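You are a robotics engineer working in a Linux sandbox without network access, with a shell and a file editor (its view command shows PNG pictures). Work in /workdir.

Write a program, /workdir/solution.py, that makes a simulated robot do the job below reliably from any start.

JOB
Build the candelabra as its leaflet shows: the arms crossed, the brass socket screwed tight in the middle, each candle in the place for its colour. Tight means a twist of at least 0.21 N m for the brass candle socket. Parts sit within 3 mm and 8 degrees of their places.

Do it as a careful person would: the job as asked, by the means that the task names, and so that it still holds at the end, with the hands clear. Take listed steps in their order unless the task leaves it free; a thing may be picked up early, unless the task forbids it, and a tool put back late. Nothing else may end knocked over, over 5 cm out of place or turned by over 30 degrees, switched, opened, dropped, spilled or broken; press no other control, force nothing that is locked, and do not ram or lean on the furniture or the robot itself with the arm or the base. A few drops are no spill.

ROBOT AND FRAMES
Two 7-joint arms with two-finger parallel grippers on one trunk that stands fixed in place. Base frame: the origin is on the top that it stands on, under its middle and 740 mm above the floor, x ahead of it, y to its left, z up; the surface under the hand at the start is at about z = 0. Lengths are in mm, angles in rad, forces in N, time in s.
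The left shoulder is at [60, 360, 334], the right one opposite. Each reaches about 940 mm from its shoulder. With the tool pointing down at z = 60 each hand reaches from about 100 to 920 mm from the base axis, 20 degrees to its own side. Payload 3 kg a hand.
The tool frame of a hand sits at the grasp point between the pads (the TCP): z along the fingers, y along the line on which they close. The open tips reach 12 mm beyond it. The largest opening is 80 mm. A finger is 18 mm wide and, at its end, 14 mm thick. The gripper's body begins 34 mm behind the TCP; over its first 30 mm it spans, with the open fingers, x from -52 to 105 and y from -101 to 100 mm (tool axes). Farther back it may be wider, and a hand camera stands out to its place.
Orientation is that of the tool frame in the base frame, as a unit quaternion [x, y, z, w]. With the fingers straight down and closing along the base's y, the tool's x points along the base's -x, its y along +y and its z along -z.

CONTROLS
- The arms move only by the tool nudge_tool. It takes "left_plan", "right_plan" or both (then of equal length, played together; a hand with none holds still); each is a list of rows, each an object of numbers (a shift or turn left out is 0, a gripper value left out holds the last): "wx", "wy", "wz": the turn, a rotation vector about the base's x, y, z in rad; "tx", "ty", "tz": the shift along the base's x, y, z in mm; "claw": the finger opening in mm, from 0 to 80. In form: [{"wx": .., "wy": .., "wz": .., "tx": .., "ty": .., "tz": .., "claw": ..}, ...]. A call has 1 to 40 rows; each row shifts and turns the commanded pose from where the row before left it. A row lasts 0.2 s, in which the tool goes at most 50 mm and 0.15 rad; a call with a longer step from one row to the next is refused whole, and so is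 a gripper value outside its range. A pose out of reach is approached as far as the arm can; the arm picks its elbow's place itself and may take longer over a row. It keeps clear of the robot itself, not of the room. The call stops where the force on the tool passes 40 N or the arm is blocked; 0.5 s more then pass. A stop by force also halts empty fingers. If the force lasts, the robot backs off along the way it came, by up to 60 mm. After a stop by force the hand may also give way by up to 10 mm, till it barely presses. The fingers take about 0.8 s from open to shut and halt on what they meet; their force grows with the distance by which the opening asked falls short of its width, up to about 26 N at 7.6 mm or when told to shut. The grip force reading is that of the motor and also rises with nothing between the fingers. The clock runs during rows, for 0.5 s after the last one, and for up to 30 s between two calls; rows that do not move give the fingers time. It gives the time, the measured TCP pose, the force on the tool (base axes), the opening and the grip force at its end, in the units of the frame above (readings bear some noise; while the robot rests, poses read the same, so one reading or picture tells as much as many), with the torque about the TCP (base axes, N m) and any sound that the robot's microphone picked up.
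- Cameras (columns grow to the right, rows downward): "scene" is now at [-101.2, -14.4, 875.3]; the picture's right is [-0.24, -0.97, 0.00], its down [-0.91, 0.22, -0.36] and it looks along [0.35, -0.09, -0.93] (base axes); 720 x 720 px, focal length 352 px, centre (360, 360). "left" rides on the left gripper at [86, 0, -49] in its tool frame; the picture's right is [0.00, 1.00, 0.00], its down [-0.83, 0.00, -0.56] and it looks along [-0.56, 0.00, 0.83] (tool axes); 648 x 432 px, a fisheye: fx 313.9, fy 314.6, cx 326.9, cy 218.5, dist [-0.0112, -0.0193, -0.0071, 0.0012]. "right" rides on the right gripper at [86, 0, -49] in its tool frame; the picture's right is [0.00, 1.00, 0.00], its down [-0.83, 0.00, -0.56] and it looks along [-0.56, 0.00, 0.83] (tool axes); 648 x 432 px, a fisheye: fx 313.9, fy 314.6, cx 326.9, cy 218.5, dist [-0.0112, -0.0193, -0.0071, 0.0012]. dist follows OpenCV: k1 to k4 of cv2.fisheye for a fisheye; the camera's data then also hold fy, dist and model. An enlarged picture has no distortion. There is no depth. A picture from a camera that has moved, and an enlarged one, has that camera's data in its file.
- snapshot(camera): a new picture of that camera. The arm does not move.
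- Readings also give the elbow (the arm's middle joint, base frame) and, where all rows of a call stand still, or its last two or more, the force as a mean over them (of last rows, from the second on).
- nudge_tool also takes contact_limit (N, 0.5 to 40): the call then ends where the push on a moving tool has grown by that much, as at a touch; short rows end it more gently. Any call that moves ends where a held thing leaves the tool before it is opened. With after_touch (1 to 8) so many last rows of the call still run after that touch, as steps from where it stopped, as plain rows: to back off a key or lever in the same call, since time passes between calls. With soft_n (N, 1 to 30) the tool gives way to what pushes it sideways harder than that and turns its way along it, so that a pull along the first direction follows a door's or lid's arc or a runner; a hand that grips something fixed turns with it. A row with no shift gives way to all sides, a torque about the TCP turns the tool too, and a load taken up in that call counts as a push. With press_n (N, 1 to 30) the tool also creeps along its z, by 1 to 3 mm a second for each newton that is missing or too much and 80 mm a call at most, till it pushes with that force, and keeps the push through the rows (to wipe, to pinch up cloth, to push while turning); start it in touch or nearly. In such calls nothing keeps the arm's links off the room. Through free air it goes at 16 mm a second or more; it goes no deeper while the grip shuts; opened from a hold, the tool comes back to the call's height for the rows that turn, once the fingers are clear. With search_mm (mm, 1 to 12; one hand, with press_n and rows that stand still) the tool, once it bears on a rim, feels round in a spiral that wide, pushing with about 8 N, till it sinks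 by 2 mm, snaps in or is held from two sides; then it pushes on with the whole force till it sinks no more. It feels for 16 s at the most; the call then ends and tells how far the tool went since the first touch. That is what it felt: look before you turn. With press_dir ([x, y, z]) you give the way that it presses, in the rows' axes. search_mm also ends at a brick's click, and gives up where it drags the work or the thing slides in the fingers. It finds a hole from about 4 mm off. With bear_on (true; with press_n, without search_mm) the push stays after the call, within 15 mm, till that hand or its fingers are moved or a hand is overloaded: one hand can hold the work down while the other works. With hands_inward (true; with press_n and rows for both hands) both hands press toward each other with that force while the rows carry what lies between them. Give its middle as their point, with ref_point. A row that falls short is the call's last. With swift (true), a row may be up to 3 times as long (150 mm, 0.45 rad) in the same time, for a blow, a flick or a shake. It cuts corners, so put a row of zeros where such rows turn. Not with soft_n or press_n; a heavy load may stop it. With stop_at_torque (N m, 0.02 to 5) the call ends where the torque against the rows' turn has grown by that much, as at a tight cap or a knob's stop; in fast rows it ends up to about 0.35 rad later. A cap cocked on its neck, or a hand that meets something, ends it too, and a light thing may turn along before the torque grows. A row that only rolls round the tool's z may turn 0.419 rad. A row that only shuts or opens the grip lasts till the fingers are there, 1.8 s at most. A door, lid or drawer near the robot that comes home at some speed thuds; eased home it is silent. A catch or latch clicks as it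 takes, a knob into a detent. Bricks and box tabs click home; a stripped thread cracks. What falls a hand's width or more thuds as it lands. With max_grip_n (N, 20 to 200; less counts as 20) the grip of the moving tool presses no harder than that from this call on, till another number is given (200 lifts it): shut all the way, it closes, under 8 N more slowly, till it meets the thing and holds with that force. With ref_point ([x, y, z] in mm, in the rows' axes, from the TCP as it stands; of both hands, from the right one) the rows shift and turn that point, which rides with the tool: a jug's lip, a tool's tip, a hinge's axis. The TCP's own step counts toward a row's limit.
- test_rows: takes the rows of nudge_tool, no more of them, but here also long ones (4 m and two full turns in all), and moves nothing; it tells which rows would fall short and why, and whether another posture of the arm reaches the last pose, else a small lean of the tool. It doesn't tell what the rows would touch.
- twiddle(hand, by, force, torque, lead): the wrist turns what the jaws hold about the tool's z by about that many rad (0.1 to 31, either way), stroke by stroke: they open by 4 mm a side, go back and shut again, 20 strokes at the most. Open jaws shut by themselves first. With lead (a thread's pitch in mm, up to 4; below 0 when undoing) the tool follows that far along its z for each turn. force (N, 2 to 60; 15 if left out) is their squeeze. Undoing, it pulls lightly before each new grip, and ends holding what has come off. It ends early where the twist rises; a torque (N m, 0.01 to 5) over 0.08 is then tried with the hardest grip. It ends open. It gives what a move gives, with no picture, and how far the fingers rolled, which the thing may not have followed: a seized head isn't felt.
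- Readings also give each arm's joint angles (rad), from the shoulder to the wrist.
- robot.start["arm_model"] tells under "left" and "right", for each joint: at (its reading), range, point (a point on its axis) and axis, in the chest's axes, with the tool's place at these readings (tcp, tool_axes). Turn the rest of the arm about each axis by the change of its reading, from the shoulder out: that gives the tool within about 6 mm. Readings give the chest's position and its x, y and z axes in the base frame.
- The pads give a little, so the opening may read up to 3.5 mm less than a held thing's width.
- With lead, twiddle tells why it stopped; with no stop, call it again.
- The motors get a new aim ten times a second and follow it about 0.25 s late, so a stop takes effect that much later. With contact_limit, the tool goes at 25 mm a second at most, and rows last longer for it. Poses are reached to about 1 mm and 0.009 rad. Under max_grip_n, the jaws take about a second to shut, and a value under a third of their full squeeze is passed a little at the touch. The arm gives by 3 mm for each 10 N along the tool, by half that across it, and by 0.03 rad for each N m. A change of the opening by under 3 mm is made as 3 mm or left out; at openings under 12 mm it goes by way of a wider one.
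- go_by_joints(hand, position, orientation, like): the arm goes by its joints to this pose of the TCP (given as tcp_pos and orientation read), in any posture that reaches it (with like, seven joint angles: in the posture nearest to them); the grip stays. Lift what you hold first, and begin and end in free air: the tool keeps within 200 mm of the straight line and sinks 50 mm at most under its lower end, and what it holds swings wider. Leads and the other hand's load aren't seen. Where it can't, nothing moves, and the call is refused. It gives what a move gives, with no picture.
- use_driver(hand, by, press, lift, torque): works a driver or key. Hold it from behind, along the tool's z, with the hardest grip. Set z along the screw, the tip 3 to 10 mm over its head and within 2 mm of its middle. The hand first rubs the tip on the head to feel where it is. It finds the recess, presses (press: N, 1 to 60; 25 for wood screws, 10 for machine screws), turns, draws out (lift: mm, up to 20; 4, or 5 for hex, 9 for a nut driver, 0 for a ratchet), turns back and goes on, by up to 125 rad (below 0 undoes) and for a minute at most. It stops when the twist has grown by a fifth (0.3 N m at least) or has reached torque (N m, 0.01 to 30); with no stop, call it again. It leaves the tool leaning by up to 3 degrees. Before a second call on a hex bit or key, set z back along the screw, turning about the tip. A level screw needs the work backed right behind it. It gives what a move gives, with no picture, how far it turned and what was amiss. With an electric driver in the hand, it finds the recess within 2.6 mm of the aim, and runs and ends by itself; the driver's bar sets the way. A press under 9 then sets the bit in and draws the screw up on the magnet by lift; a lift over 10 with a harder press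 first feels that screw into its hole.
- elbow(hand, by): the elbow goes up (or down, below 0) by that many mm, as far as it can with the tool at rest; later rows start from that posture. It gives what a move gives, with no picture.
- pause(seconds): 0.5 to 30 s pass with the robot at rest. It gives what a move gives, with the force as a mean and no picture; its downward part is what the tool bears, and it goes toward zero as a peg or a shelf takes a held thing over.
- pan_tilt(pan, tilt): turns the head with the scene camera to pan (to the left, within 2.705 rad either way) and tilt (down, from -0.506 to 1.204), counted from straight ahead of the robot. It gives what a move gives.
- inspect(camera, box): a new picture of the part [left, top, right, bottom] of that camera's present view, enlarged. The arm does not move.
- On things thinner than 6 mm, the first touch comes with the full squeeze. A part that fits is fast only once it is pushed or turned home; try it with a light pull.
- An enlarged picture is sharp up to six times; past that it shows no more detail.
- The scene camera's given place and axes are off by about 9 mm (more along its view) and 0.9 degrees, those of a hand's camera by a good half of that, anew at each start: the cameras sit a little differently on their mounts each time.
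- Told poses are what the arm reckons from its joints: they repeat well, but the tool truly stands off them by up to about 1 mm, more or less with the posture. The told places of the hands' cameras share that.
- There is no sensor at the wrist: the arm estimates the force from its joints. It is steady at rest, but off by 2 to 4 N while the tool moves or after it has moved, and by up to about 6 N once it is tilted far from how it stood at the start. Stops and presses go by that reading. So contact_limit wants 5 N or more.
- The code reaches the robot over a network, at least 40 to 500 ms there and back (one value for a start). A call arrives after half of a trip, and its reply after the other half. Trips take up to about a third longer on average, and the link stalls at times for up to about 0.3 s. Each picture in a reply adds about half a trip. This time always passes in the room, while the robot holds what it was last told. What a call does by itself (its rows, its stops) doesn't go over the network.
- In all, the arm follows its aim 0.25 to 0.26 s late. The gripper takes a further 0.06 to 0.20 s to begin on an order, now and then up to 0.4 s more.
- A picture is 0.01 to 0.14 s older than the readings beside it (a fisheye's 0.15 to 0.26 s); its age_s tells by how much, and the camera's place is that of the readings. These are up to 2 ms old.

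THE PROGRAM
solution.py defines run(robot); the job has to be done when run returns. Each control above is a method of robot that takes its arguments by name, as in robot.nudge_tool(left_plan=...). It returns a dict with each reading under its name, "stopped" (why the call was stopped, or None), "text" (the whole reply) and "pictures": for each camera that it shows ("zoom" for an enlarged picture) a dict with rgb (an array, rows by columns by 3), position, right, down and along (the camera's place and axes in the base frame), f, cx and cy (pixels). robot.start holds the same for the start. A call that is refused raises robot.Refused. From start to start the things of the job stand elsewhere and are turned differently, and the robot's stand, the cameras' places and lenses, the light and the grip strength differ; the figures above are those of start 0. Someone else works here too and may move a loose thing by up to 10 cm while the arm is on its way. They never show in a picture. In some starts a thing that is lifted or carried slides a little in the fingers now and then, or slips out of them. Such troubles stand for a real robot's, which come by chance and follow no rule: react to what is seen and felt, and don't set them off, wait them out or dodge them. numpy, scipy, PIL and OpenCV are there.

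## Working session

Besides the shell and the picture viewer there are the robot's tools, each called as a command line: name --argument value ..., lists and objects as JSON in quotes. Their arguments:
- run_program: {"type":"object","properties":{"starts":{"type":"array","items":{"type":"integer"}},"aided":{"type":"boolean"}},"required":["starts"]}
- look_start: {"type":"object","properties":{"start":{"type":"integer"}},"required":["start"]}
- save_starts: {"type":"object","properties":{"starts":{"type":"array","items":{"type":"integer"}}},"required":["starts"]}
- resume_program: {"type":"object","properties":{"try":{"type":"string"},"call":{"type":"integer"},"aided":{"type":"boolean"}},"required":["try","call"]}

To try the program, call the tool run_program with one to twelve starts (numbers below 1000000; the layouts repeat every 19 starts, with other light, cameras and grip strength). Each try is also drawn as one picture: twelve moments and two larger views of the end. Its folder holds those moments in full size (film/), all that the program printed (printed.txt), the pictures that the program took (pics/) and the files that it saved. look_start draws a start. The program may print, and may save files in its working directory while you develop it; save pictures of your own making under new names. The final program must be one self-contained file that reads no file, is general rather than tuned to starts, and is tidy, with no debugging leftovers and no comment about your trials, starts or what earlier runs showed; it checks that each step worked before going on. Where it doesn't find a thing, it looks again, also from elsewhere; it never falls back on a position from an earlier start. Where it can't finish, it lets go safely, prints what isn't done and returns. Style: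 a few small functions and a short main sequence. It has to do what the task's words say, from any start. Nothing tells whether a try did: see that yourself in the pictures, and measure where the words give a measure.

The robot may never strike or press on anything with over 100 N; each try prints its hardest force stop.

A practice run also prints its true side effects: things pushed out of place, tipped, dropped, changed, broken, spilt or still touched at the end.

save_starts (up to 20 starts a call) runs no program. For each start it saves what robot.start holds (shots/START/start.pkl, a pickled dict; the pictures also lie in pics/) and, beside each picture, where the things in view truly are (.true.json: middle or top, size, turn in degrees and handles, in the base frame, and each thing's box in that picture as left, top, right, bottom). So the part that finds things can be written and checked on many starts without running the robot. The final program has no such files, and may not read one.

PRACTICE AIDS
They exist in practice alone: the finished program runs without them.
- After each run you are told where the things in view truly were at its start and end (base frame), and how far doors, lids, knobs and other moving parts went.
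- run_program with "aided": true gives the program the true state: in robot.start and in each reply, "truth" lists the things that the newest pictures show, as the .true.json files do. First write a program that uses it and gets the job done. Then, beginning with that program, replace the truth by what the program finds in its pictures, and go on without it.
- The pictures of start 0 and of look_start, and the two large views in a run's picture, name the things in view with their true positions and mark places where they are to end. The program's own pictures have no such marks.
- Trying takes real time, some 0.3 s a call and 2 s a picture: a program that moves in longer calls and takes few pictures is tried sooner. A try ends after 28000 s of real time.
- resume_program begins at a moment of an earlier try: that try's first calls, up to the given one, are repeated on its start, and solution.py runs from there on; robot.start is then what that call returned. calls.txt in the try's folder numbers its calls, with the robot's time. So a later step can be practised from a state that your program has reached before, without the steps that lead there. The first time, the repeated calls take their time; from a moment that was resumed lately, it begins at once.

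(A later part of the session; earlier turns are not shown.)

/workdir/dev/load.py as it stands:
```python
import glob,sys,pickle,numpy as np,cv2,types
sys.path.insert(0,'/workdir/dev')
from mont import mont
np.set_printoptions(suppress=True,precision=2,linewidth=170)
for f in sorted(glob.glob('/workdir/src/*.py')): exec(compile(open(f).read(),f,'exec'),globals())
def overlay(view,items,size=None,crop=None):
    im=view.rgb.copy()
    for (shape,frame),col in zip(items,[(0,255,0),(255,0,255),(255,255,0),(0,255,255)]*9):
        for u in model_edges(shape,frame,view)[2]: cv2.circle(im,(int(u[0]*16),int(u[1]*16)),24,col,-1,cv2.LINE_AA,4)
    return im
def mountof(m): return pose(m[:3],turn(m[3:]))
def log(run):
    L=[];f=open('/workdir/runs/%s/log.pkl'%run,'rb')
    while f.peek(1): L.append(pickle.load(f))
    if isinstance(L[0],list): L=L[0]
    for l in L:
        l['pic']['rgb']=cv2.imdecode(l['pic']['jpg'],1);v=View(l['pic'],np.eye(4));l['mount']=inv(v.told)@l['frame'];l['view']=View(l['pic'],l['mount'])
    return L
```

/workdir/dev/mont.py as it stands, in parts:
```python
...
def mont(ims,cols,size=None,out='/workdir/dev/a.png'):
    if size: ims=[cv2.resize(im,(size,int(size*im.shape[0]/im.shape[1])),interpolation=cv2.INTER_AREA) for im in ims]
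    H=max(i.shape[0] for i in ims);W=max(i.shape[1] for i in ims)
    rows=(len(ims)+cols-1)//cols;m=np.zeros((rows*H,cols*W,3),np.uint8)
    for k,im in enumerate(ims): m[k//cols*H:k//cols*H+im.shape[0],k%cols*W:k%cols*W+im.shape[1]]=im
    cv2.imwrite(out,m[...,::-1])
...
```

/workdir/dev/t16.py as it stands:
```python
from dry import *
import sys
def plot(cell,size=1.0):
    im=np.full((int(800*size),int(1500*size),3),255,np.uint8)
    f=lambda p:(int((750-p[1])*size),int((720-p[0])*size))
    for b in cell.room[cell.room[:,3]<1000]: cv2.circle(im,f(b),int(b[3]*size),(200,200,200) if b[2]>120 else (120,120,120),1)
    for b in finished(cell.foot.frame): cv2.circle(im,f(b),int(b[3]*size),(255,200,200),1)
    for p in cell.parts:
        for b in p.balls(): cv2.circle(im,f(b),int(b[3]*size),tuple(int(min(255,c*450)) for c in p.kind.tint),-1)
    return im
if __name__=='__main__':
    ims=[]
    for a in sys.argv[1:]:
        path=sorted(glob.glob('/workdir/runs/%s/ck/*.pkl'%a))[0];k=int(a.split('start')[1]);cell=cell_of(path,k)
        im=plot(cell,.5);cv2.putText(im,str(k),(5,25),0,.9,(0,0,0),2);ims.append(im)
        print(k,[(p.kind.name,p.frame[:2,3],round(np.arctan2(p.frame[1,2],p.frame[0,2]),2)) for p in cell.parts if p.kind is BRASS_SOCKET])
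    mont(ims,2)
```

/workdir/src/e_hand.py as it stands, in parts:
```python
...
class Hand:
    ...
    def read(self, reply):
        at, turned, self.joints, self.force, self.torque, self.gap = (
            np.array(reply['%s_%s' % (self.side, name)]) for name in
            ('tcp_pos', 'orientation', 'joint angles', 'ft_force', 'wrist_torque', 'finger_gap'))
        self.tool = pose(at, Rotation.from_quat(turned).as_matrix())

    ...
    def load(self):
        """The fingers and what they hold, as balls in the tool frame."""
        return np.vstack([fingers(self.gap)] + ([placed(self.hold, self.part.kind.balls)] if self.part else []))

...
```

```bash
cd /workdir/src; cat i_survey*; cat ../dev/wrap.py
```

```text
# ---------------------------------------------------------------- finding the things

def tints(view):
    rgb = cv2.GaussianBlur(view.rgb.astype(np.float32), (0, 0), 0.8) + 3
    return rgb / rgb.sum(2, keepdims=True)


def bare_table(view):
    """Marks the pixels that have the tint of the table top."""
    pixels, tint = view.project(grid((130, 400, 0), 10) + (270, 0, 0)), tints(view)
    x, y = pixels[view.shows(pixels)].astype(int).T
    return norm(tint - np.median(tint[y, x], 0), axis=2) < 0.075


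def tint_within(view, polygon):
    """The tint of what stands out from the table inside an outline."""
    inside = cv2.fillConvexPoly(np.zeros(view.rgb.shape[:2], np.uint8), polygon.astype(np.int32), 1) > 0
    thing = inside & ~bare_table(view)
    return np.median(tints(view)[thing if thing.sum() > 0.2 * inside.sum() else inside], 0)


def hull(pixels):
    return cv2.convexHull(pixels.astype(np.float32))[:, 0]


def outline(view, kind, frame):
    return hull(view.project(carry(frame, kind.shape.edges(carry(inv(frame), view.eye))[0])))


def box_centre(points):
    return (points.min(0) + points.max(0)) / 2


def paint(mask, view, balls, value):
    for ball in balls:
        radius = ball[3] * view.pixels_per_mm(ball[:3])
        cv2.circle(mask, tuple(map(int, view.project(ball[:3]))), int(radius + 1), value, -1)


def blobs(cell, hand, view):
    """Outlines of what stands on the table, well in view, and is not known yet."""
    mask = (~bare_table(view)).astype(np.uint8)
    for part in cell.parts:
        paint(mask, view, part.balls() + (0, 0, 0, 3), 0)
    paint(mask, view, placed(view.told @ inv(hand.camera), np.vstack([hand.load(), PALM[:13]])) + (0, 0, 0, 2), 1)
    count, labels = cv2.connectedComponents(cv2.morphologyEx(mask, cv2.MORPH_CLOSE, np.ones((3, 3))))
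    for label in range(1, count):
        pixels = np.argwhere(labels == label)[:, ::-1]
        points = view.on_level(hull(pixels), 15)
        steep = unit(view.eye - box_centre(points))[2] > 0.76
        if len(pixels) > 50 and view.shows(pixels).all() and steep and cdist(points, points).max() < 380:
            yield hull(pixels)


def stances(kind):
    """The poses about the origin in which a kind of part can rest on the table."""
    size = np.ptp(kind.balls[:, :3], axis=0).max() + kind.width
    yield [upright((0, 0, 0), yaw) for yaw in (np.arange(0, np.pi, 5 / size) if kind.keyed and kind is not FOOT else [0])]
    if not kind.keyed and kind is not PAN:
        lying = pose((-kind.height / 2, 0, kind.width / 2), about(1, np.pi / 2))
        yield [upright((0, 0, 0), yaw) @ lying for yaw in np.arange(0, 2 * np.pi, 9 / size)]


def guesses(view, blob, kind):
    """The poses of a kind of part in which its outline is much like the blob."""
    rated, level, area = [], min(kind.height / 2, 30), cv2.contourArea(blob)
    middle = view.on_level(box_centre(blob), level)
    for frames in stances(kind):
        for frame in frames:
            frame = shifted(frame, middle * (1, 1, 0))
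            shape = outline(view, kind, frame)
            if not 0.3 < area / cv2.contourArea(shape) < 3.5:
                break
            common = cv2.intersectConvexConvex(blob, shape + box_centre(blob) - box_centre(shape))[0]
            rated.append((common / (area + cv2.contourArea(shape) - common),
                          shifted(frame, middle - view.on_level(box_centre(shape), level))))
    best = max([likeness for likeness, _ in rated] + [0.5])
    return [frame for likeness, frame in rated if likeness > best - 0.15]


def identify(hand, overview, blob, kinds):
    """Enlarges a blob and tells which part it is, if any."""
    points, tint = overview.on_level(blob, 15), tint_within(overview, blob)
    size = cdist(points, points).max()
    view, best, part, reach = None, 0.33, None, 10 + 0.06 * size
    for kind in kinds:
        unlike = norm(tint - kind.tint)
        frames = guesses(overview, blob, kind) if unlike < 0.13 else []
        if frames:
            view = view or hand.look(box_centre(points), size / 2 + 20)
            frame, seen = fit(kind.shape, frames, view, grid((reach, reach, 0), reach / 11), (3, 3, 4, 0, 0, 0.1), blur_mm=reach / 15)
            if seen - 2 * unlike > best:
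                level = kind.width / 2 * (lean_of(frame) > 1)
                best, part = seen - 2 * unlike, Part(kind, pose(view.on_level(view.project(frame[:3, 3]), level), frame[:3, :3]))
    return part


def candles_in(hand, overview, rack):
    """Finds the candles in the rack's holes and tells them by the tints at their tops."""
    view = hand.look(carry(rack.frame, (0, 0, 50)), 135)
    for x in np.arange(-2, 3) * 46:
        frame, seen = measure(TAPER, rack.frame @ pose((x, 0, 5)), view, (2, 2, 0), (1, 1, 0.5, 0, 0, 0))
        tint = tint_within(overview, hull(overview.project(carry(frame, ring(7, 80)[0]))))
        kind = min(CANDLES, key=lambda kind: norm(tint - kind.tint))
        if seen > 0.2 and norm(tint - kind.tint) < 0.1:
            yield Part(kind, frame)


def scan(cell, hand, kinds):
    """Adds the parts of these kinds that the hand's camera shows and that are still missing."""
    view = hand.overview()
    for blob in list(blobs(cell, hand, view)):
        found = identify(hand, view, blob, kinds)
        for part in [found, *candles_in(hand, view, found)] if found and found.kind is RACK else [found]:
            if part and part.kind in cell.missing() and all(norm(part.middle() - known.middle()) > 15 for known in cell.parts):
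                cell.parts.append(part)


def vantages(cell, hands, targets):
    """Takes the hands in turn to poses from which they look down on the targets."""
    for off, hand in product(np.roll((0, -1.1, 1.1), max(cell.setbacks - 1, 0)), hands):
        for target in targets(hand):
            camera = pose(axes=pointing(hand.heading_to(target) + off, -0.35)) @ hand.camera
            if visit(cell, hand, pose(target - 460 * camera[:3, 2], camera[:3, :3]) @ inv(hand.camera)):
                yield hand


def whole_table(hand):
    return np.array([(400, 200, 0), (330, 500, 0), (180, 130, 0)]) * (1, SIDES[hand.side], 1)


def survey(cell, kinds):
    """Looks over the table till no part of these kinds is missing."""
    stands = vantages(cell, cell.ready_first(), whole_table)
    while set(kinds) & set(cell.missing()):
        hand = next(stands, None)
        if hand is None:
            raise Setback('could not find: ' + ', '.join(kind.name for kind in cell.missing() if kind in kinds))
        scan(cell, hand, kinds)


def find_leaflet(cell):
    """Finds the leaflet, which leans toward the wall, and makes both obstacles."""
    frames = [upright(at + (480, 0, 0), yaw) for at in grid((120, 480, 0), 60) for yaw in (-0.05, 0, 0.05)]
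    for hand in vantages(cell, cell.hands, whole_table):
        view = hand.overview()
        shown = [frame for frame in frames if view.shows(view.project(carry(frame, LEAFLET.lines[0][:60]))).all()]
        frame, seen = fit(LEAFLET, shown or frames, view, grid((32, 32, 0), 4), (10, 10, 1, 0, 0.02, 0.05), blur_mm=3)
        if seen > 0.7:
            face = [(14, y, -8) + share * SLANT for y in np.linspace(-198, 198, 16) for share in np.linspace(0.05, 0.97, 12)]
            wall = (frame[0, 3] + 182 + FAR, 0, 0, FAR)
            cell.room = np.vstack([TRUNK, wall, placed(frame, np.insert(face, 3, 20, 1))])
            return
    raise Setback('could not find the leaflet')


def track_foot(cell):
    """Finds the foot anew near where it stood."""
    foot = cell.foot
    for hand in vantages(cell, cell.ready_first(), lambda hand: [foot.frame[:3, 3]]):
        frame, seen = measure(BASE, foot.frame, hand.look(foot.frame[:3, 3], 190), (115, 115, 0), (3, 3, 4, 0, 0, 0), step=2.2)
        if seen > 0.22:
            cell.site_ready = cell.site_ready and norm((frame - foot.frame)[:2, 3]) < 6
            return cell.put_foot(frame)
    raise Setback('could not find the foot')


def orient_stem(cell):
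    """Measures how the square stem is turned."""
    foot = cell.foot
    for hand in lookouts(cell, foot.middle()):
        view = hand.look(carry(foot.frame, (0, 0, 125)), 18)
        frame, seen = measure(STEM, foot.frame, view, (2.8, 2.8, 0), (1, 1, 0.5, 0, 0, 0.1), np.arange(-0.8, 0.8, 0.1))
        if seen > 0.3:
            return cell.put_foot(frame)
    raise Setback('could not tell how the foot is turned')


def orient_arm(cell, hand, arm):
    """Measures how a seated arm is turned; the foot is taken to turn with the long one. Tells whether it was seen."""
    view = hand.look(arm.middle(), 125)
    view.cover = np.vstack([part.balls() for part in cell.built() if part is not arm])
    frame, seen = measure(arm.kind.shape, arm.frame, view, (2.8, 2.8, 0), (1, 1, 0.5, 0, 0, 0.1), np.arange(-1.56, 1.57, 0.02), 1.4)
    if seen > 0.25 and arm.kind is LONG_ARM:
        cell.put_foot(rolled(cell.foot.frame, difference(arm.frame, frame)[5]))
    elif seen > 0.25:
        arm.frame = upright(arm.frame[:3, 3], yaw_of(frame))
    return seen > 0.25


def orient(cell):
    """Measures how the candelabra is turned."""
    arms = [arm for arm in map(cell.seated, STEPS) if arm and arm.kind.keyed]
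    if not arms:
        return orient_stem(cell)
    if not any(all(orient_arm(cell, hand, arm) for arm in arms) for hand in lookouts(cell, cell.foot.middle())):
        raise Setback('could not tell how the arms are turned')
"""development wrapper: loads src/, logs calls and fits"""
import glob,time,pickle,os,traceback,numpy as np,cv2
np.set_printoptions(suppress=True,precision=2,linewidth=220)
G={'__name__':'sol'}
import sys,types
mod=types.ModuleType('sol');sys.modules['sol']=mod;G=mod.__dict__
for f in sorted(glob.glob('/workdir/src/*.py')): exec(compile(open(f).read(),f,'exec'),G)
S=types.SimpleNamespace(n=0,t=0,out=None,t0=time.time(),views=0,fits=[])
def say(*a):
    if S.out is None: S.out=open('log.txt','w')
    print('%4d %6.1f|'%(S.n,S.t),*a,file=S.out,flush=True)
class Robot:
    def __init__(s,robot): s.r=robot;s.start=robot.start;s.Refused=robot.Refused
    def __getattr__(s,name):
        def call(**k):
            if S.t>S.cap: raise Capped()
            side=k.get('hand') or next((h for h in('left','right') if h+'_plan' in k),None) or getattr(s,'last')
            s.__dict__['last']=side
            d={a:(np.round(b,2).tolist() if isinstance(b,(list,float)) else b) for a,b in k.items() if not a.endswith('_plan') and a not in('hand','orientation','like')}
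            if side and side+'_plan' in k:
                P=k[side+'_plan'];d['rows']=len(P);d['by']=np.array([sum(r.get(c,0) for r in P) for c in('tx','ty','tz','wx','wy','wz')])
                if any('claw' in r for r in P): d['claw']=[round(r['claw'],1) for r in P if 'claw' in r][-1]
            try: r=getattr(s.r,name)(**k)
            except s.r.Refused as e: S.n+=1;say(name,side,d,'REFUSED',e);raise
            S.n+=1;S.t=r.get('time',S.t)
            for p in (r.get('pictures') or {}).values(): p['n']=S.n
            extra=[l for l in r['text'].split('\n') if l and not l.startswith(('left_','right_','chest','head','time','left joints allow','right joints allow'))]
            if name=='test_rows':
                if 'no clear posture' in r['text']: say('oracle no',side[0],d['by'])
                return r
            extra=[l for l in extra if not (r['stopped'] and l in str(r['stopped']))]
            if name in('inspect','snapshot') or name=='pause' and k['seconds']<1: return r
            if 'time' in r and side: say(name[:5],side[0],' '.join('%s=%s'%kv for kv in d.items()),'->',r[side+'_tcp_pos'],'F',r[side+'_ft_force'],'T',r[side+'_wrist_torque'],'gap',r[side+'_finger_gap'],r[side+'_finger_force'],
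                ('q %s'%np.array(r[side+'_joint angles'])) if name in('go_by_joints','twiddle') else '',('STOPPED '+str(r['stopped']).replace('the force on the tool changed by as much as was asked; the commanded pose now lies on the row\'s line, as far along as the tool got','contact')) if r['stopped'] else '',' / '.join(extra))
            else: say(name,side,d,' / '.join(extra)[:300])
            return r
        return call
    last=None
V=G['View'];init=V.__init__
def vinit(s,p,m): init(s,p,m);s.n=p.get('n',0);s.picture=p
V.__init__=vinit
def draw(view,shape,frame,name):
    im=view.rgb.copy()
    for u in G['model_edges'](shape,frame,view)[2]: cv2.circle(im,(int(u[0]*16),int(u[1]*16)),20,(0,255,0),-1,cv2.LINE_AA,4)
    cv2.putText(im,'%d %s'%(view.n,name),(5,28),0,.9,(255,255,0),2);os.makedirs('ov',exist_ok=True);S.views+=1
    cv2.imwrite('ov/%04d_%d.jpg'%(view.n,S.views),im[...,::-1])
def describe(T): return '%s yaw %.3f lean %.3f'%(T[:3,3],G['yaw_of'](T),G['lean_of'](T))
def keep(tag,view,**k):
    p={a:b for a,b in view.picture.items() if a!='rgb'};p['jpg']=cv2.imencode('.jpg',view.rgb,[1,95,cv2.IMWRITE_JPEG_SAMPLING_FACTOR,cv2.IMWRITE_JPEG_SAMPLING_FACTOR_444])[1]
    with open('log.pkl','ab') as f: pickle.dump(dict(tag=tag,pic=p,frame=view.frame,cover=view.cover,**k),f)
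class Capped(Exception): pass
S.cap=2100
def guarded(main):
    def run(robot):
        try: main(Robot(robot))
        except Exception: say(traceback.format_exc());print(traceback.format_exc()[-150:])
        finally: say('real',round(time.time()-S.t0),'cpu',round(time.process_time()))
    return run
def trace():
    fit0,refine0=G['fit'],G['refine'];depth=[0]
    names={id(v.shape):k for k,v in G.items() if isinstance(v,G['Kind'])}
    def caller():
        f=sys._getframe(2)
        while f.f_code.co_name in('measure','<listcomp>','<genexpr>'): f=f.f_back
        return f.f_code.co_name
    def fit(shape,frames,view,*a,**k):
        depth[0]+=1;T,s=fit0(shape,frames,view,*a,**k);depth[0]-=1;c=caller();name=names.get(id(shape),'peg');S.best=max(S.best,s) if c=='identify' else 0
        if c not in QUIET:
            say('   fit',c,name,'pic',view.n,describe(T),'moved',T[:3,3]-frames[0][:3,3],'seen %.2f'%s);draw(view,shape,T,'%s %s %.2f'%(c,name,s));keep(c,view,name=name,T=T,guess=frames[0],seen=s)
        return T,s
    def refine(shape,frame,views,*a,**k):
        T,s=refine0(shape,frame,views,*a,**k)
        if not depth[0]:
            c=caller();name=names.get(id(shape),'peg')
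            if c not in QUIET: say('   refine',c,name,describe(T),'moved',T[:3,3]-frame[:3,3],'seen %.2f'%s);draw(views[-1],shape,T,'%s %s %.2f'%(c,name,s));keep(c+'_near',views[-1],name=name,T=T,guess=frame,seen=s)
        return T,s
    G['fit'],G['refine']=fit,refine
QUIET={'identify'}
def _identify(hand,overview,blob,kinds,f=G['identify']):
    p=f(hand,overview,blob,kinds);tint=G['tint_within'](overview,blob)
    say('   blob',overview.on_level(G['box_centre'](blob),15)[:2],tint,p and (p.kind.name,describe(p.frame),'%.2f'%S.best));S.best=0;return p
G['identify']=_identify;S.best=0
import builtins
def _print(*a):
    say('PRINT',*a)
    if not a[0].startswith('Setback'): builtins.print(' '.join(map(str,a))[:110])
G['print']=_print
trace()

def checkpoint(cell,tag=''):
    os.makedirs('ck',exist_ok=True);names={v:k for k,v in G.items() if isinstance(v,G['Kind'])}
    st=dict(n=S.n,tag=tag,room=cell.room,parts=[(names[p.kind],p.frame,G['STEPS'].index(p.seat) if p.seat else None) for p in cell.parts],
      hands=[dict(mount=h.mount,aim=h.aim,lens=h.lens,camera=h.camera,hold=h.hold,part=None if h.part is None else cell.parts.index(h.part)) for h in cell.hands])
    for h in st['hands']: h['lens']={**h['lens'],'rgb':np.broadcast_to(np.uint8(0),(432,648,3))[:,:,:0].copy()}
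    pickle.dump(st,open('ck/%d.pkl'%S.n,'wb'));say('CHECKPOINT',S.n,tag)
def restore(robot,run,n):
    st=pickle.load(open(glob.glob('/workdir/runs/%s*/ck/%d.pkl'%(run,n))[0],'rb'));S.n=st['n']
    start=dict(robot.start)
    if 'left_tcp_pos' not in start: start=robot.r.pause(seconds=.5);S.n+=1
    robot.start={**start,'pictures':{s:h['lens'] for s,h in zip(G['SIDES'],st['hands'])}}
    cell=G['Cell'](robot);cell.room=st['room'];cell.parts=[G['Part'](G[k],f,None if s is None else G['STEPS'][s]) for k,f,s in st['parts']]
    for h,d in zip(cell.hands,st['hands']):
        h.__dict__.update(d);h.part=None if d['part'] is None else cell.parts[d['part']]
    return cell

def _tw(view,polygon,f=G['tint_within']):
    t=f(view,polygon)
    if sys._getframe(1).f_code.co_name=='candles_in': say('   tint',t)
    return t
G['tint_within']=_tw

def traced(name,text):
    f=G[name]
    def g(*a,**k):
        say(name.upper(),text(*a,**k));return f(*a,**k)
    G[name]=g
traced('fill',lambda cell,seat:'%d %s'%(G['STEPS'].index(seat),seat.kind.name))
traced('screw',lambda *a:'');traced('recover',lambda *a:'');traced('withdraw',lambda *a:'')
traced('set_aside',lambda cell,part,*a:'%s %s'%(part.kind.name,describe(part.frame)))
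traced('take',lambda cell,m:'%s %s cost %.1f at %s -> %s'%(m.hand.side,m.part.kind.name,m.cost,m.part.frame[:2,3],m.goal[:3,3]))
def _mr(cell,f=G['make_room']):
    checkpoint(cell,'surveyed');f(cell)
G['make_room']=_mr
def _re(cell,foot,f=G['rehearse']):
    c=f(cell,foot);say('   rehearse',describe(foot),'%.2f'%c);return c
G['rehearse']=_re
```

```bash
cd /workdir; grep -n "PRINT\|RECOVER\|FILL\|TAKE\|SET_AS" runs/017_start12/log.txt | cut -c1-150 | head -60; echo; grep -n "PRINT\|RECOVER\|FILL\|TAKE\|SET_AS" runs/017_start14/log.txt | cut -c1-150 | head -60
```

```text
176: 104  151.7| PRINT Setback: could not find: foot
177: 104  151.7| RECOVER 
295: 198  292.3| FILL 0 long bead
345: 250  372.1| SET_ASIDE brass socket [247.59 195.66  15.  ] yaw 0.427 lean 1.571
348: 256  394.6| TAKE left brass socket cost 4.4 at [247.59 195.66] -> [370. 400.  15.]
369: 277  436.4| SET_ASIDE silver socket [ 203.47 -319.64    0.  ] yaw -0.000 lean 0.000
370: 281  436.4| TAKE left silver socket cost 3.0 at [ 203.47 -319.64] -> [ 370. -300.    0.]
386: 297  467.2| SET_ASIDE silver socket [ 377.45 -385.67    0.  ] yaw -0.000 lean 0.000
390: 304  476.0| TAKE right silver socket cost 3.8 at [ 377.45 -385.67] -> [ 350. -400.    0.]
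394: 308  485.3| PRINT Setback: the silver socket is not where it was
395: 308  485.3| RECOVER 
398: 312  492.5| FILL 0 long bead
406: 320  502.4| SET_ASIDE brass socket [370. 400.  15.] yaw 3.142 lean 1.571
409: 326  515.7| TAKE left brass socket cost 7.8 at [370. 400.] -> [450. 400.   0.]
415: 332  528.2| PRINT Setback: the fingers met something beside the brass socket
416: 332  528.2| RECOVER 
421: 338  537.8| FILL 0 long bead
461: 374  588.8| SET_ASIDE brass socket [368.9 399.1  15. ] yaw 3.141 lean 1.571
464: 380  603.0| TAKE left brass socket cost 7.6 at [368.9 399.1] -> [450. 400.   0.]
469: 385  614.1| PRINT Setback: the fingers met something beside the brass socket
470: 385  614.1| RECOVER 
475: 391  622.7| FILL 0 long bead
515: 430  677.7| SET_ASIDE brass socket [369.72 400.49  15.  ] yaw 3.140 lean 1.571
518: 436  690.6| TAKE left brass socket cost 8.5 at [369.72 400.49] -> [450. 400.   0.]
523: 441  701.9| PRINT Setback: the fingers met something beside the brass socket
524: 441  701.9| RECOVER 
529: 447  710.2| FILL 0 long bead
583: 509  808.7| SET_ASIDE brass socket [369.46 399.81  15.  ] yaw 3.141 lean 1.571
586: 513  822.2| TAKE left brass socket cost 8.1 at [369.46 399.81] -> [450. 400.   0.]
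591: 518  832.8| PRINT Setback: the fingers met something beside the brass socket
592: 518  832.8| RECOVER 
597: 524  842.5| FILL 0 long bead
636: 560  891.7| SET_ASIDE brass socket [369.02 399.88  15.  ] yaw 3.140 lean 1.571
640: 568  905.4| TAKE left brass socket cost 10.7 at [369.02 399.88] -> [450. 400.   0.]
645: 573  917.3| PRINT Setback: the fingers met something beside the brass socket
646: 573  917.3| PRINT Not done (gave up after six tries): long bead, long arm, round bead, short arm, brass collar, drip pan, brass socket, drip pan,

176: 106  123.8| PRINT Setback: could not find: foot
177: 106  123.8| RECOVER 
347: 187  236.3| PRINT Setback: could not find: foot
348: 187  236.3| RECOVER 
519: 269  350.6| PRINT Setback: could not find: foot
520: 269  350.6| RECOVER 
626: 358  455.1| FILL 0 long bead
668: 396  496.3| SET_ASIDE short arm [ 35.94 143.83  -0.  ] yaw 0.518 lean 0.000
669: 400  496.3| TAKE left short arm cost 5.9 at [ 35.94 143.83] -> [530. 340.   0.]
671: 401  505.4| PRINT Setback: no clear way for the left arm
672: 401  505.4| RECOVER 
675: 405  511.1| FILL 0 long bead
683: 413  519.4| SET_ASIDE short arm [ 36.01 144.03   0.  ] yaw 0.519 lean 0.000
684: 417  519.4| TAKE left short arm cost 6.5 at [ 36.01 144.03] -> [530. 340.   0.]
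689: 421  539.6| PRINT Setback: the left arm did not get through
690: 421  539.6| RECOVER 
695: 427  548.4| FILL 0 long bead
737: 467  591.2| SET_ASIDE short arm [ 36.35 143.43   0.  ] yaw 0.519 lean 0.000
740: 473  604.2| TAKE left short arm cost 7.2 at [ 36.35 143.43] -> [530. 340.   0.]
741: 473  604.2| PRINT Setback: no clear way for the left arm
742: 473  604.2| RECOVER 
746: 478  612.6| FILL 0 long bead
791: 522  663.0| SET_ASIDE short arm [ 36.5  144.29   0.  ] yaw 0.519 lean 0.000
792: 526  663.0| TAKE left short arm cost 7.0 at [ 36.5  144.29] -> [530. 340.   0.]
811: 545  703.8| SET_ASIDE drip pan [255.75 -86.31   0.  ] yaw 0.000 lean 0.000
812: 549  703.8| TAKE left drip pan cost 1.4 at [255.75 -86.31] -> [210.  20.   0.]
826: 563  727.9| SET_ASIDE drip pan [ 285.16 -598.59    0.  ] yaw -0.000 lean 0.000
829: 569  735.8| TAKE right drip pan cost 4.7 at [ 285.16 -598.59] -> [ 350. -380.    0.]
843: 583  759.2| SET_ASIDE brass socket [384.09 335.63  15.  ] yaw 1.333 lean 1.571
845: 588  764.8| TAKE left brass socket cost 8.3 at [384.09 335.63] -> [550. 240.   0.]
855: 598  778.4| PRINT Setback: the fingers met something beside the brass socket
856: 598  778.4| RECOVER 
861: 604  786.3| FILL 0 long bead
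912: 661  855.6| SET_ASIDE brass socket [384.79 335.44  15.  ] yaw 1.330 lean 1.571
913: 665  855.6| TAKE left brass socket cost 6.9 at [384.79 335.44] -> [550. 240.   0.]
919: 671  874.0| PRINT Setback: the fingers met something beside the brass socket
920: 671  874.0| RECOVER 
924: 676  882.1| FILL 0 long bead
966: 716  924.9| SET_ASIDE brass socket [385.16 335.06  15.  ] yaw 1.330 lean 1.571
969: 720  937.4| TAKE left brass socket cost 9.6 at [385.16 335.06] -> [550. 240.   0.]
978: 729  949.1| PRINT Setback: the fingers met something beside the brass socket
979: 729  949.1| PRINT Not done (gave up after six tries): long bead, long arm, round bead, short arm, brass collar, drip pan, brass socket, drip pan,
```

```bash
cd /workdir; cat dev/mock.py; cat dev/dry.py; cat dev/w; cat dev/ed.py; cat dev/t17.py
```

```text
"""kinematic dry run: python mock.py run_dir ..."""
import glob,sys,pickle,numpy as np
np.set_printoptions(suppress=True,precision=2,linewidth=170)
for f in sorted(glob.glob('/workdir/src/*.py')): exec(compile(open(f).read(),f,'exec'),globals())
import time,json,builtins
class Refused(Exception): pass
class Fake:
    Refused=Refused
    def __init__(s,k):
        s.start=pickle.load(open('/workdir/shots/%d/start.pkl'%(k%19),'rb'));s.t=0;s.n=0;s.oracle=0;s.hits=[];s.turned=0
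        s.q={h:np.array(s.start[h+'_joint angles']) for h in SIDES};s.gap={h:80. for h in SIDES}
        s.tool={h:pose(s.start[h+'_tcp_pos'],Rotation.from_quat(s.start[h+'_orientation']).as_matrix()) for h in SIDES}
    def reply(s,stopped=None):
        s.n+=1;r=dict(stopped=stopped,text='')
        for h in SIDES: r.update({h+'_tcp_pos':s.tool[h][:3,3],h+'_orientation':Rotation.from_matrix(s.tool[h][:3,:3]).as_quat(),h+'_joint angles':s.q[h],h+'_ft_force':[0,0,0],h+'_wrist_torque':[0,0,0],h+'_finger_gap':s.gap[h]})
        return r
    def check(s,h,tool,q,what):
        c=s.cell;hand=next(x for x in c.hands if x.side==h)
        body=np.vstack([forward(h,q)[1],placed(tool,PALM)])
        g=clearance(body,np.vstack([TABLE,c.things(hand.part,c.handled),c.other(hand).body()]))
        if g<0: s.hits.append((s.n,what,round(float(g)),tool[:3,3].round(),[p.kind.name for p in c.parts if clearance(body,p.balls())<0],int(clearance(body[:,None],np.vstack([TABLE,c.things(hand.part,c.handled),c.other(hand).body()])).argmin())))
    def go_by_joints(s,hand,position,orientation,like):
        like=np.array(like)
        for q in np.linspace(s.q[hand],like,8): s.check(hand,forward(hand,q)[0],q,'joints')
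        s.t+=1.8+abs(like-s.q[hand]).max()*.9;s.q[hand]=like;s.tool[hand]=pose(position,Rotation.from_quat(orientation).as_matrix());return s.reply()
    def nudge_tool(s,left_plan=None,right_plan=None,**k):
        h='left' if left_plan else 'right';T=s.tool[h];stop=None
        for r in left_plan or right_plan:
            d=np.array([r.get(c,0) for c in('tx','ty','tz','wx','wy','wz')]);assert norm(d[:3])<=50 and norm(d[3:])<=.15,d
            T=pose(T[:3,3]+d[:3],turn(d[3:])@T[:3,:3]);s.t+=.2
            if 'claw' in r: s.gap[h]=r['claw'] or s.gripped(h);s.t+=.7
            if 'stop_at_torque' in k:
                s.turned-=d[5]
                if s.turned>25: stop='torque';break
        qs=inverse(h,T)
        if not len(qs): s.hits.append((s.n,'unreachable',0))
        else:
            q=posture(h,T,TABLE,s.q[h])[0]
            if q is None or abs(q-s.q[h]).max()>1 and 'stop_at_torque' not in k and abs(yaw_of(T@inv(s.tool[h])))<.3: s.hits.append((s.n,'jump',s.q[h].round(2),None if q is None else q.round(2)));q=qs[abs(qs-s.q[h]).max(1).argmin()]
            s.q[h]=q
        s.tool[h]=T;s.check(h,T,s.q[h],'nudge');s.t+=1;return s.reply(stop)
    def gripped(s,h): return min(s.cell.parts,key=lambda p:norm(carry(p.frame,(0,0,p.kind.grip))-s.tool[h][:3,3])).kind.width-1
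    def pause(s,seconds): s.t+=seconds+.5;return s.reply()
    def test_rows(s,**k): s.oracle+=1;s.t+=.3;return dict(text='')
def locate(hand,part): pass
def measure_peg(cell,hand,seat,goal): hand.robot.t+=6;return raised(goal,-seat.drop)
def sighted(hand,kind,place): return place
def orient(cell):
    if not next(lookouts(cell,cell.foot.middle()),None): raise Setback('no lookout')
def track_foot(cell):
    if not next(vantages(cell,cell.ready_first(),lambda hand:[cell.foot.frame[:3,3]]),None): raise Setback('no vantage')
def survey(cell,kinds): cell.parts+=[p for p in cell.all if p not in cell.parts]
def prepare(cell):
    r=cell.hands[0].robot;r.cell=cell;rise(cell);cell.room=ST['room'];cell.all=[Part(globals()[n],f) for n,f,s in ST['parts']];survey(cell,0)
    n=ST['room'][:,3].argmax();cell.room=np.vstack([TRUNK,ST['room'][n]+(7*OLD,0,0,0),ST['room'][n+1:]])
_sa=set_aside
def set_aside(cell,part,*a):
    was=part.frame[:2,3];_sa(cell,part,*a);print('  aside',part.kind.name,was.round(),'->',part.frame[:2,3].round(),'lies' if part.lies() else '')
_re=rehearse
def rehearse(cell,foot):
    c=_re(cell,foot);print('  rehearse',foot[:2,3].round(),round(yaw_of(foot),2),round(c,2));return c
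_po=put_on
def put_on(cell,move,seat): _po(cell,move,seat);LOG.append('%s%.1f'%(move.hand.side[0],move.cost))
_ps=plan_stroke
def plan_stroke(cell,socket):
    m=_ps(cell,socket);print('  stroke',m and (m.hand.side,round(difference(socket.frame,m.goal)[5],2),round(m.cost,1)));return m
if __name__=='__main__':
    for a in sys.argv[1:]:
        k=int(a.split('start')[1]);paths=sorted(glob.glob('/workdir/runs/%s/ck/*.pkl'%a))
        ST=pickle.load(open(paths[-1] if a.startswith('012') else paths[0],'rb'));LOG=[];OLD=a<'016'
        print('==',a);r=Fake(k);t=time.process_time();run(r)
        print('  ',' '.join(LOG));print('   sim %d s, calls %d, oracle %d, cpu %d s'%(r.t,r.n,r.oracle,time.process_time()-t),'hits',*r.hits[:8],sep='\n      ')
from load import *
import time
class R:
    Refused=Exception
    def __init__(s,k): s.start=pickle.load(open('/workdir/shots/%d/start.pkl'%k,'rb'))
def cell_of(path,k):
    st=pickle.load(open(path,'rb'));cell=Cell(R(k%19));cell.room=st['room']
    cell.parts=[Part(globals()[n],f,None if s is None else STEPS[s]) for n,f,s in st['parts']]
    return cell
if __name__=='__main__':
    cell=cell_of('/workdir/runs/012_start0/ck/130.pkl',0)
    cell.parts=[p for p in cell.parts if not p.seat]
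    for yaw in(0,np.pi/2):
        t=time.time();print(rehearse(cell,cell.foot.frame@upright((0,0,0),yaw)),time.time()-t)
    t=time.time();print([p.kind.name for p in cell.parts if p.kind not in(FOOT,RACK) and hemmed_in(cell,p)],time.time()-t)
#!/bin/bash
# w run from to [width] : very compact log
awk -v a=${2:-0} -v b=${3:-99999} '$1+0>=a && $1+0<=b' /workdir/runs/$1/log.txt | grep -v "blob\|tint\|candles_in" | sed 's/ T \[[^]]*\]//; s/  */ /g; s/\[ /[/g; s/ \]/]/g; s/position=//; s/contact_limit/cl/; s/rows=[0-9]* //; s/ -\?0\. -\?0\. -\?0\.\]/]/; s/by=\[0 0 0 0 0 0\] //; s/stopped in row/row/; s/^ \?\([0-9]*\) [0-9.]*|/\1/; s/nudge //; s/ yaw -\?0.000//; s/ lean 0.000//; s/ pic [0-9]*//; s/,//g; s/go_by_joints/go/; s/ (left hand)//; s/ (right hand)//' | cut -c1-${4:-170}
def sub(f,a,b):
    f='/workdir/src/'+f+'.py';s=open(f).read(); assert s.count(a)==1,(f,a,s.count(a)); open(f,'w').write(s.replace(a,b))
def cut(f,a,b,new):
    f='/workdir/src/'+f+'.py';s=open(f).read(); i=s.index(a); j=s.index(b,i) if b else len(s); open(f,'w').write(s[:i]+new+s[j:])
from dry import *
from t16 import plot
ims=[]
for a in sys.argv[1:]:
    path=sorted(glob.glob('/workdir/runs/%s/ck/*.pkl'%a),key=lambda p:int(p.split('/')[-1][:-4]))[0];k=int(a.split('start')[1]);cell=cell_of(path,k)
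    im=plot(cell,.55);cv2.putText(im,str(k),(5,25),0,.9,(0,0,0),2);ims.append(im)
mont(ims,2)
```

```bash
cd /workdir; awk '$1+0<=200' runs/017_start12/log.txt | cut -c1-130 | grep -v "nudge\|  fit find" | sed -n 1,75p | cut -c1-110; cat dev/load.py; cat dev/t16.py; cat dev/mont.py; ls shots | head -30; ls runs/017_start12/pics | head; du -sh runs
```

```text
   3    6.2| go_by l position=[370.72, 794.5, 584.69] -> [370.6, 794.2, 584.9] F [3.0, -0.8, -0.3] T [0.25, 0.
   5    8.3| go_by r position=[355.77, -220.12, 370.61] -> [355.7, -220.3, 371.0] F [-0.8, -0.9, 0.5] T [0.33,
   8   12.8| go_by r position=[355.77, -220.12, 370.61] -> [355.6, -220.1, 370.9] F [-0.9, -0.9, 0.3] T [0.32,
  10   14.2|    blob [ 202.79 -480.73] [0.32 0.33 0.34] None
  10   14.2|    blob [ 207.16 -310.59] [0.33 0.34 0.33] None
  10   14.2|    blob [ 279.27 -471.01] [0.32 0.33 0.34] None
  10   14.2|    blob [ 288.58 -311.25] [0.33 0.33 0.34] None
  10   14.2|    blob [ 372.71 -469.99] [0.32 0.33 0.34] None
  11   14.2|    blob [239.23 -46.92] [0.33 0.34 0.34] None
  11   14.2|    blob [ 303.95 -243.79] [0.44 0.3  0.25] None
  11   14.2|    blob [ 386.15 -379.3 ] [0.33 0.34 0.34] None
  11   14.2|    blob [ 435.72 -398.42] [0.33 0.33 0.34] None
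  11   14.2|    blob [ 388.2  -182.74] [0.33 0.33 0.34] None
  11   14.2|    blob [433.56 -89.59] [0.33 0.34 0.34] None
  11   14.2|    blob [423.06  -6.64] [0.41 0.37 0.22] None
  13   19.0| go_by r position=[287.15, -477.07, 370.61] -> [287.1, -477.4, 370.5] F [-1.1, -2.1, 0.1] T [0.53,
  15   20.3|    blob [  83.63 -445.1 ] [0.32 0.34 0.34] None
  15   20.3|    blob [ 215.12 -313.75] [0.33 0.34 0.33] None
  15   20.3|    blob [ 309.5  -253.78] [0.39 0.31 0.29] None
  15   20.3|    blob [ 205.5 -498.4] [0.33 0.33 0.34] None
  15   20.3|    blob [ 291.37 -328.05] [0.33 0.33 0.33] None
  15   20.3|    blob [ 391.68 -198.95] [0.33 0.33 0.34] None
  15   20.3|    blob [ 283.73 -488.37] [0.33 0.33 0.34] None
  15   20.3|    blob [ 394.08 -381.49] [0.33 0.34 0.34] None
  15   20.3|    blob [ 376.65 -488.09] [0.33 0.33 0.33] None
  15   20.3|    blob [ 444.22 -400.38] [0.33 0.34 0.34] None
  17   25.6| go_by r position=[156.97, -172.79, 370.61] -> [157.2, -172.8, 370.2] F [0.3, -0.9, 3.5] T [0.46, 
  19   26.9|    blob [ 187.91 -477.05] [0.32 0.33 0.34] None
  19   26.9|    blob [ 264.52 -468.88] [0.32 0.33 0.34] None
  19   26.9|    blob [ 357.75 -466.81] [0.33 0.33 0.34] None
  19   26.9|    blob [ 203.99 -310.  ] [0.33 0.34 0.34] None
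  19   26.9|    blob [ 273.4  -309.21] [0.33 0.33 0.34] None
  19   26.9|    blob [ 384.95 -378.31] [0.33 0.34 0.33] None
  19   26.9|    blob [ 432.33 -397.73] [0.33 0.34 0.33] None
  19   26.9|    blob [ 294.67 -241.42] [0.4  0.31 0.29] None
  19   26.9|    blob [ 6.6  -3.67] [0.32 0.34 0.35] None
  19   26.9|    blob [ 373.26 -180.66] [0.33 0.33 0.34] None
  19   26.9|    blob [-8.49 13.13] [0.32 0.33 0.35] None
  20   26.9|    blob [222.22 -45.58] [0.33 0.34 0.34] None
  20   26.9|    blob [257.03  26.89] [0.32 0.33 0.34] None
  21   31.6| go_by r position=[461.49, -332.39, 446.76] -> [461.5, -332.3, 446.9] F [2.1, 1.0, 0.5] T [0.03, 0
  22   34.3| go_by r position=[370.72, -794.5, 584.69] -> [370.4, -794.6, 584.7] F [2.0, -0.2, 1.1] T [0.12, 0
  24   36.9| go_by l position=[507.36, 477.94, 441.26] -> [507.7, 477.3, 441.0] F [0.3, 2.6, -0.9] T [-0.26, 0
  25   39.1| go_by l position=[355.64, 221.1, 370.0] -> [355.4, 221.1, 370.1] F [-0.7, 0.4, -1.7] T [-0.02, -0
  27   40.4|    blob [153.12 164.2 ] [0.34 0.33 0.32] None
  27   40.4|    blob [263.63 202.37] [0.46 0.36 0.17] None
  27   40.4|    blob [326.61 221.96] [0.34 0.33 0.33] None
  28   40.4|    blob [232.   -35.03] [0.34 0.33 0.33] None
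  29   40.4|    blob [405.99 163.72] [0.4  0.33 0.27] None
  29   40.4|    blob [416.33  -4.78] [0.39 0.37 0.25] None
  31   45.7| go_by l position=[286.3, 477.57, 370.0] -> [286.4, 477.4, 370.3] F [0.6, -1.5, -2.3] T [0.18, -0.
  33   47.1|    blob [266.57 199.84] [0.46 0.36 0.17] None
  33   47.1|    blob [328.7 233.8] [0.34 0.33 0.33] None
  35   51.8| go_by l position=[157.46, 173.64, 370.0] -> [157.8, 173.9, 369.9] F [-1.0, 0.5, -0.9] T [0.07, -0
  37   53.1|    blob [145.15 168.21] [0.35 0.33 0.32] None
  37   53.1|    blob [317.37 224.58] [0.34 0.33 0.33] None
  37   53.1|    blob [263.11 205.42] [0.45 0.37 0.18] None
  37   53.1|    blob [ 7.2  14.42] [0.34 0.33 0.33] None
  37   53.1|    blob [-16.   -5.8] [0.34 0.33 0.33] None
  38   53.1|    blob [222.08 -30.53] [0.34 0.33 0.33] None
  38   53.1|    blob [411.32   0.44] [0.43 0.35 0.22] None
  39   57.6| go_by l position=[460.8, 330.53, 446.84] -> [461.1, 330.6, 446.2] F [0.9, -1.8, -2.2] T [0.29, -0
  40   60.4| go_by l position=[370.72, 794.5, 584.69] -> [370.6, 794.3, 584.9] F [2.8, -2.2, 0.5] T [0.31, 0.1
  42   62.9| go_by r position=[515.91, -473.54, 448.6] -> [516.1, -473.3, 448.4] F [2.1, -0.4, 1.9] T [0.27, 0
  43   65.0| go_by r position=[362.0, -169.71, 370.61] -> [361.6, -169.7, 370.3] F [0.3, -4.5, 0.8] T [0.56, 0
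  45   66.4|    blob [342.9  190.49] [0.33 0.33 0.34] None
  46   66.4|    blob [248.41 -50.75] [0.33 0.34 0.34] None
  47   66.4|    blob [421.96 149.71] [0.39 0.34 0.27] None
  47   66.4|    blob [429.57 -13.39] [0.38 0.37 0.24] None
  47   66.4|    blob [ 213.19 -325.34] [0.33 0.34 0.33] None
  47   66.4|    blob [ 311.74 -253.14] [0.45 0.3  0.25] None
  47   66.4|    blob [ 441.   -103.77] [0.33 0.33 0.33] None
  47   66.4|    blob [ 295.39 -316.55] [0.32 0.33 0.34] None
  47   66.4|    blob [ 395.23 -188.15] [0.33 0.33 0.34] None
  47   66.4|    blob [609.45 -12.53] [0.38 0.31 0.31] None
import glob,sys,pickle,numpy as np,cv2,types
sys.path.insert(0,'/workdir/dev')
from mont import mont
np.set_printoptions(suppress=True,precision=2,linewidth=170)
for f in sorted(glob.glob('/workdir/src/*.py')): exec(compile(open(f).read(),f,'exec'),globals())
def overlay(view,items,size=None,crop=None):
    im=view.rgb.copy()
    for (shape,frame),col in zip(items,[(0,255,0),(255,0,255),(255,255,0),(0,255,255)]*9):
        for u in model_edges(shape,frame,view)[2]: cv2.circle(im,(int(u[0]*16),int(u[1]*16)),24,col,-1,cv2.LINE_AA,4)
    return im
def mountof(m): return pose(m[:3],turn(m[3:]))
def log(run):
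    L=[];f=open('/workdir/runs/%s/log.pkl'%run,'rb')
    while f.peek(1): L.append(pickle.load(f))
    if isinstance(L[0],list): L=L[0]
    for l in L:
        l['pic']['rgb']=cv2.imdecode(l['pic']['jpg'],1);v=View(l['pic'],np.eye(4));l['mount']=inv(v.told)@l['frame'];l['view']=View(l['pic'],l['mount'])
    return L
from dry import *
import sys
def plot(cell,size=1.0):
    im=np.full((int(800*size),int(1500*size),3),255,np.uint8)
    f=lambda p:(int((750-p[1])*size),int((720-p[0])*size))
    for b in cell.room[cell.room[:,3]<1000]: cv2.circle(im,f(b),int(b[3]*size),(200,200,200) if b[2]>120 else (120,120,120),1)
    for b in finished(cell.foot.frame): cv2.circle(im,f(b),int(b[3]*size),(255,200,200),1)
    for p in cell.parts:
        for b in p.balls(): cv2.circle(im,f(b),int(b[3]*size),tuple(int(min(255,c*450)) for c in p.kind.tint),-1)
    return im
if __name__=='__main__':
    ims=[]
    for a in sys.argv[1:]:
        path=sorted(glob.glob('/workdir/runs/%s/ck/*.pkl'%a))[0];k=int(a.split('start')[1]);cell=cell_of(path,k)
        im=plot(cell,.5);cv2.putText(im,str(k),(5,25),0,.9,(0,0,0),2);ims.append(im)
        print(k,[(p.kind.name,p.frame[:2,3],round(np.arctan2(p.frame[1,2],p.frame[0,2]),2)) for p in cell.parts if p.kind is BRASS_SOCKET])
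    mont(ims,2)
import sys,pickle,cv2,numpy as np
def mont(ims,cols,size=None,out='/workdir/dev/a.png'):
    if size: ims=[cv2.resize(im,(size,int(size*im.shape[0]/im.shape[1])),interpolation=cv2.INTER_AREA) for im in ims]
    H=max(i.shape[0] for i in ims);W=max(i.shape[1] for i in ims)
    rows=(len(ims)+cols-1)//cols;m=np.zeros((rows*H,cols*W,3),np.uint8)
    for k,im in enumerate(ims): m[k//cols*H:k//cols*H+im.shape[0],k%cols*W:k%cols*W+im.shape[1]]=im
    cv2.imwrite(out,m[...,::-1])
if __name__=='__main__':
    L=pickle.load(open(sys.argv[1]+'/log.pkl','rb'))
    mont([l['pic']['rgb'] for l in L if l['tag'] in sys.argv[4:]],int(sys.argv[2]),int(sys.argv[3]))
0
1
10
11
12
13
14
15
16
17
18
2
3
4
5
6
7
8
9
000_left.json
000_left.png
000_right.json
000_right.png
000_scene.json
000_scene.png
008_right.json
008_right.png
012_right.json
012_right.png
2.1G	runs
```

```bash
cd /workdir; python - <<'E'
import json,glob
for k in (12,14,10,3):
    t=json.load(open(glob.glob('shots/%d/pics/*scene.true.json'%k)[0]))
    t=t if isinstance(t,list) else t.get('things',t)
    print(k,[(x['name'],x.get('middle',x.get('top'))) for x in t if 'foot' in x['name']])
E
ls runs/017_start12/pics | grep png | head -30 | tr '\n' ' '; df -h /workdir | tail -1
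```

```text
12 [('candelabra foot', None)]
14 [('candelabra foot', None)]
10 [('candelabra foot', None)]
3 [('candelabra foot', None)]
000_left.png 000_right.png 000_scene.png 008_right.png 012_right.png 013_zoom.png 018_right.png 023_right.png 024_zoom.png 033_left.png 034_zoom.png 035_zoom.png 040_left.png 046_left.png 047_zoom.png 056_right.png 057_zoom.png 058_zoom.png 063_right.png 068_right.png 069_zoom.png 077_left.png 082_left.png 087_left.png 088_zoom.png 089_zoom.png 097_right.png 102_right.png 106_right.png 108_zoom.png /dev/vda        252G  3.7G   78G   5% /
```

```bash
cd /workdir; python - <<'E'
import json,glob,sys,cv2
sys.path.insert(0,'dev')
from mont import mont
for k in (12,14):
    t=json.load(open(glob.glob('shots/%d/pics/*scene.true.json'%k)[0]))
    t=t if isinstance(t,list) else t.get('things',t)
    print(k,[x for x in t if 'foot' in x['name']])
ims=[cv2.imread('runs/017_start12/pics/'+n)[...,::-1] for n in ('012_right.png','013_zoom.png','033_left.png','034_zoom.png')]
ims=[cv2.resize(i,(int(i.shape[1]*432/i.shape[0]),432)) for i in ims]
mont(ims,2)
E
```

```text
12 [{'name': 'candelabra foot', 'centre': [230.0, -44.0, 67.0], 'size': [110.0, 110.0, 134.0], 'yaw': 144.0, 'tilt': 0, 'foot_top_z': [0.0, 134.0], 'box': [325, 362, 363, 399]}]
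14 [{'name': 'candelabra foot', 'centre': [373.0, -104.0, 67.0], 'size': [110.0, 110.0, 134.0], 'yaw': 169.0, 'tilt': 0, 'foot_top_z': [0.0, 134.0], 'box': [337, 289, 375, 332]}]
```

View /workdir/dev/a.png

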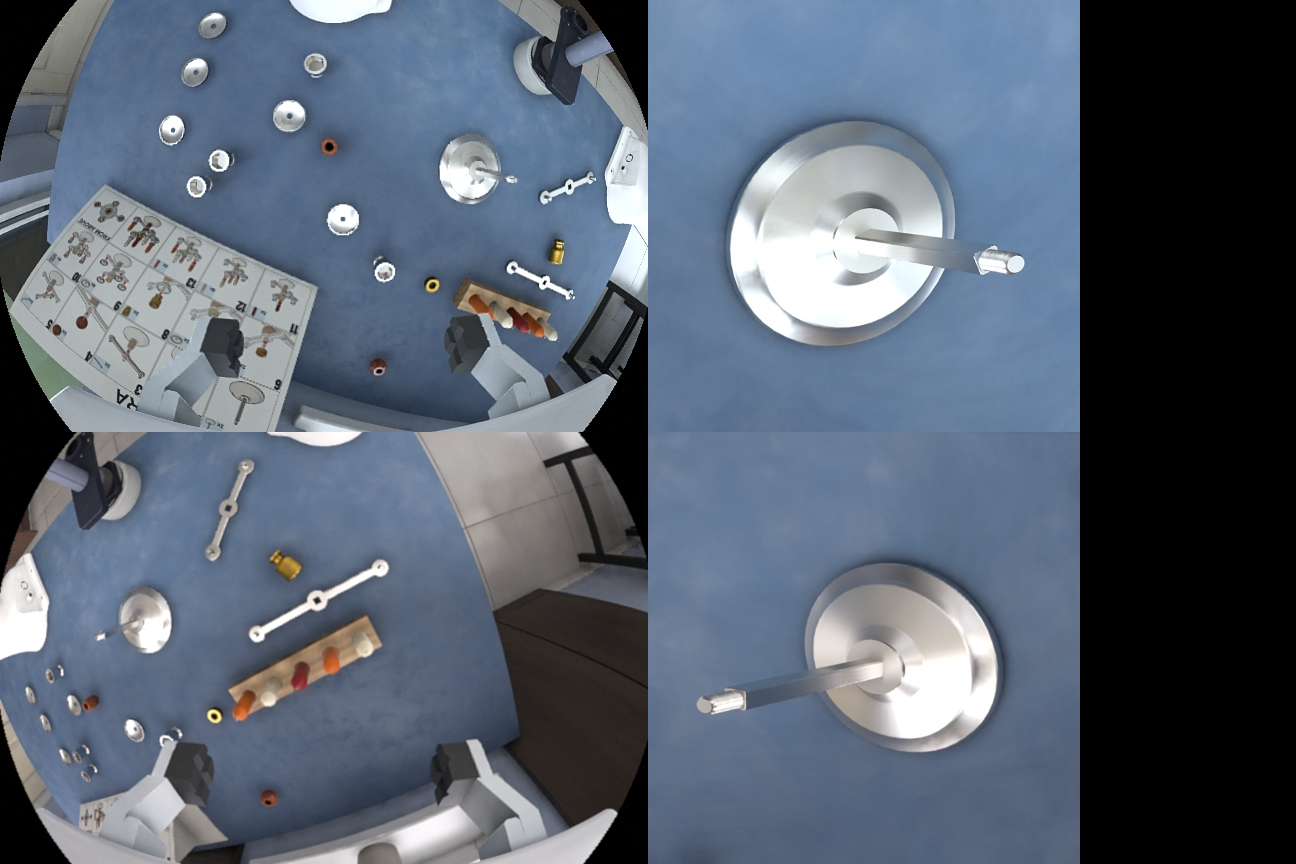

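```bash
cd /workdir/dev; cat > t20.py <<'E'
from load import *
import json
def pic(run,name):
    p=json.load(open('/workdir/runs/%s/pics/%s.json'%(run,name)));p['rgb']=cv2.imread('/workdir/runs/%s/pics/%s.png'%(run,name))[...,::-1].copy();return p
if __name__=='__main__':
  print(open('/workdir/runs/017_start12/pics/013_zoom.json').read()[:600])
E
python t20.py
```

```text
{"position": [297.5, -247.8, 445.6], "right": [-0.4269, 0.9042, -0.0046], "down": [0.8762, 0.4149, 0.2456], "along": [0.224, 0.1008, -0.9694], "f": 1354.3, "cx": -391.0, "cy": 586.1, "age_s": 0.227}
```

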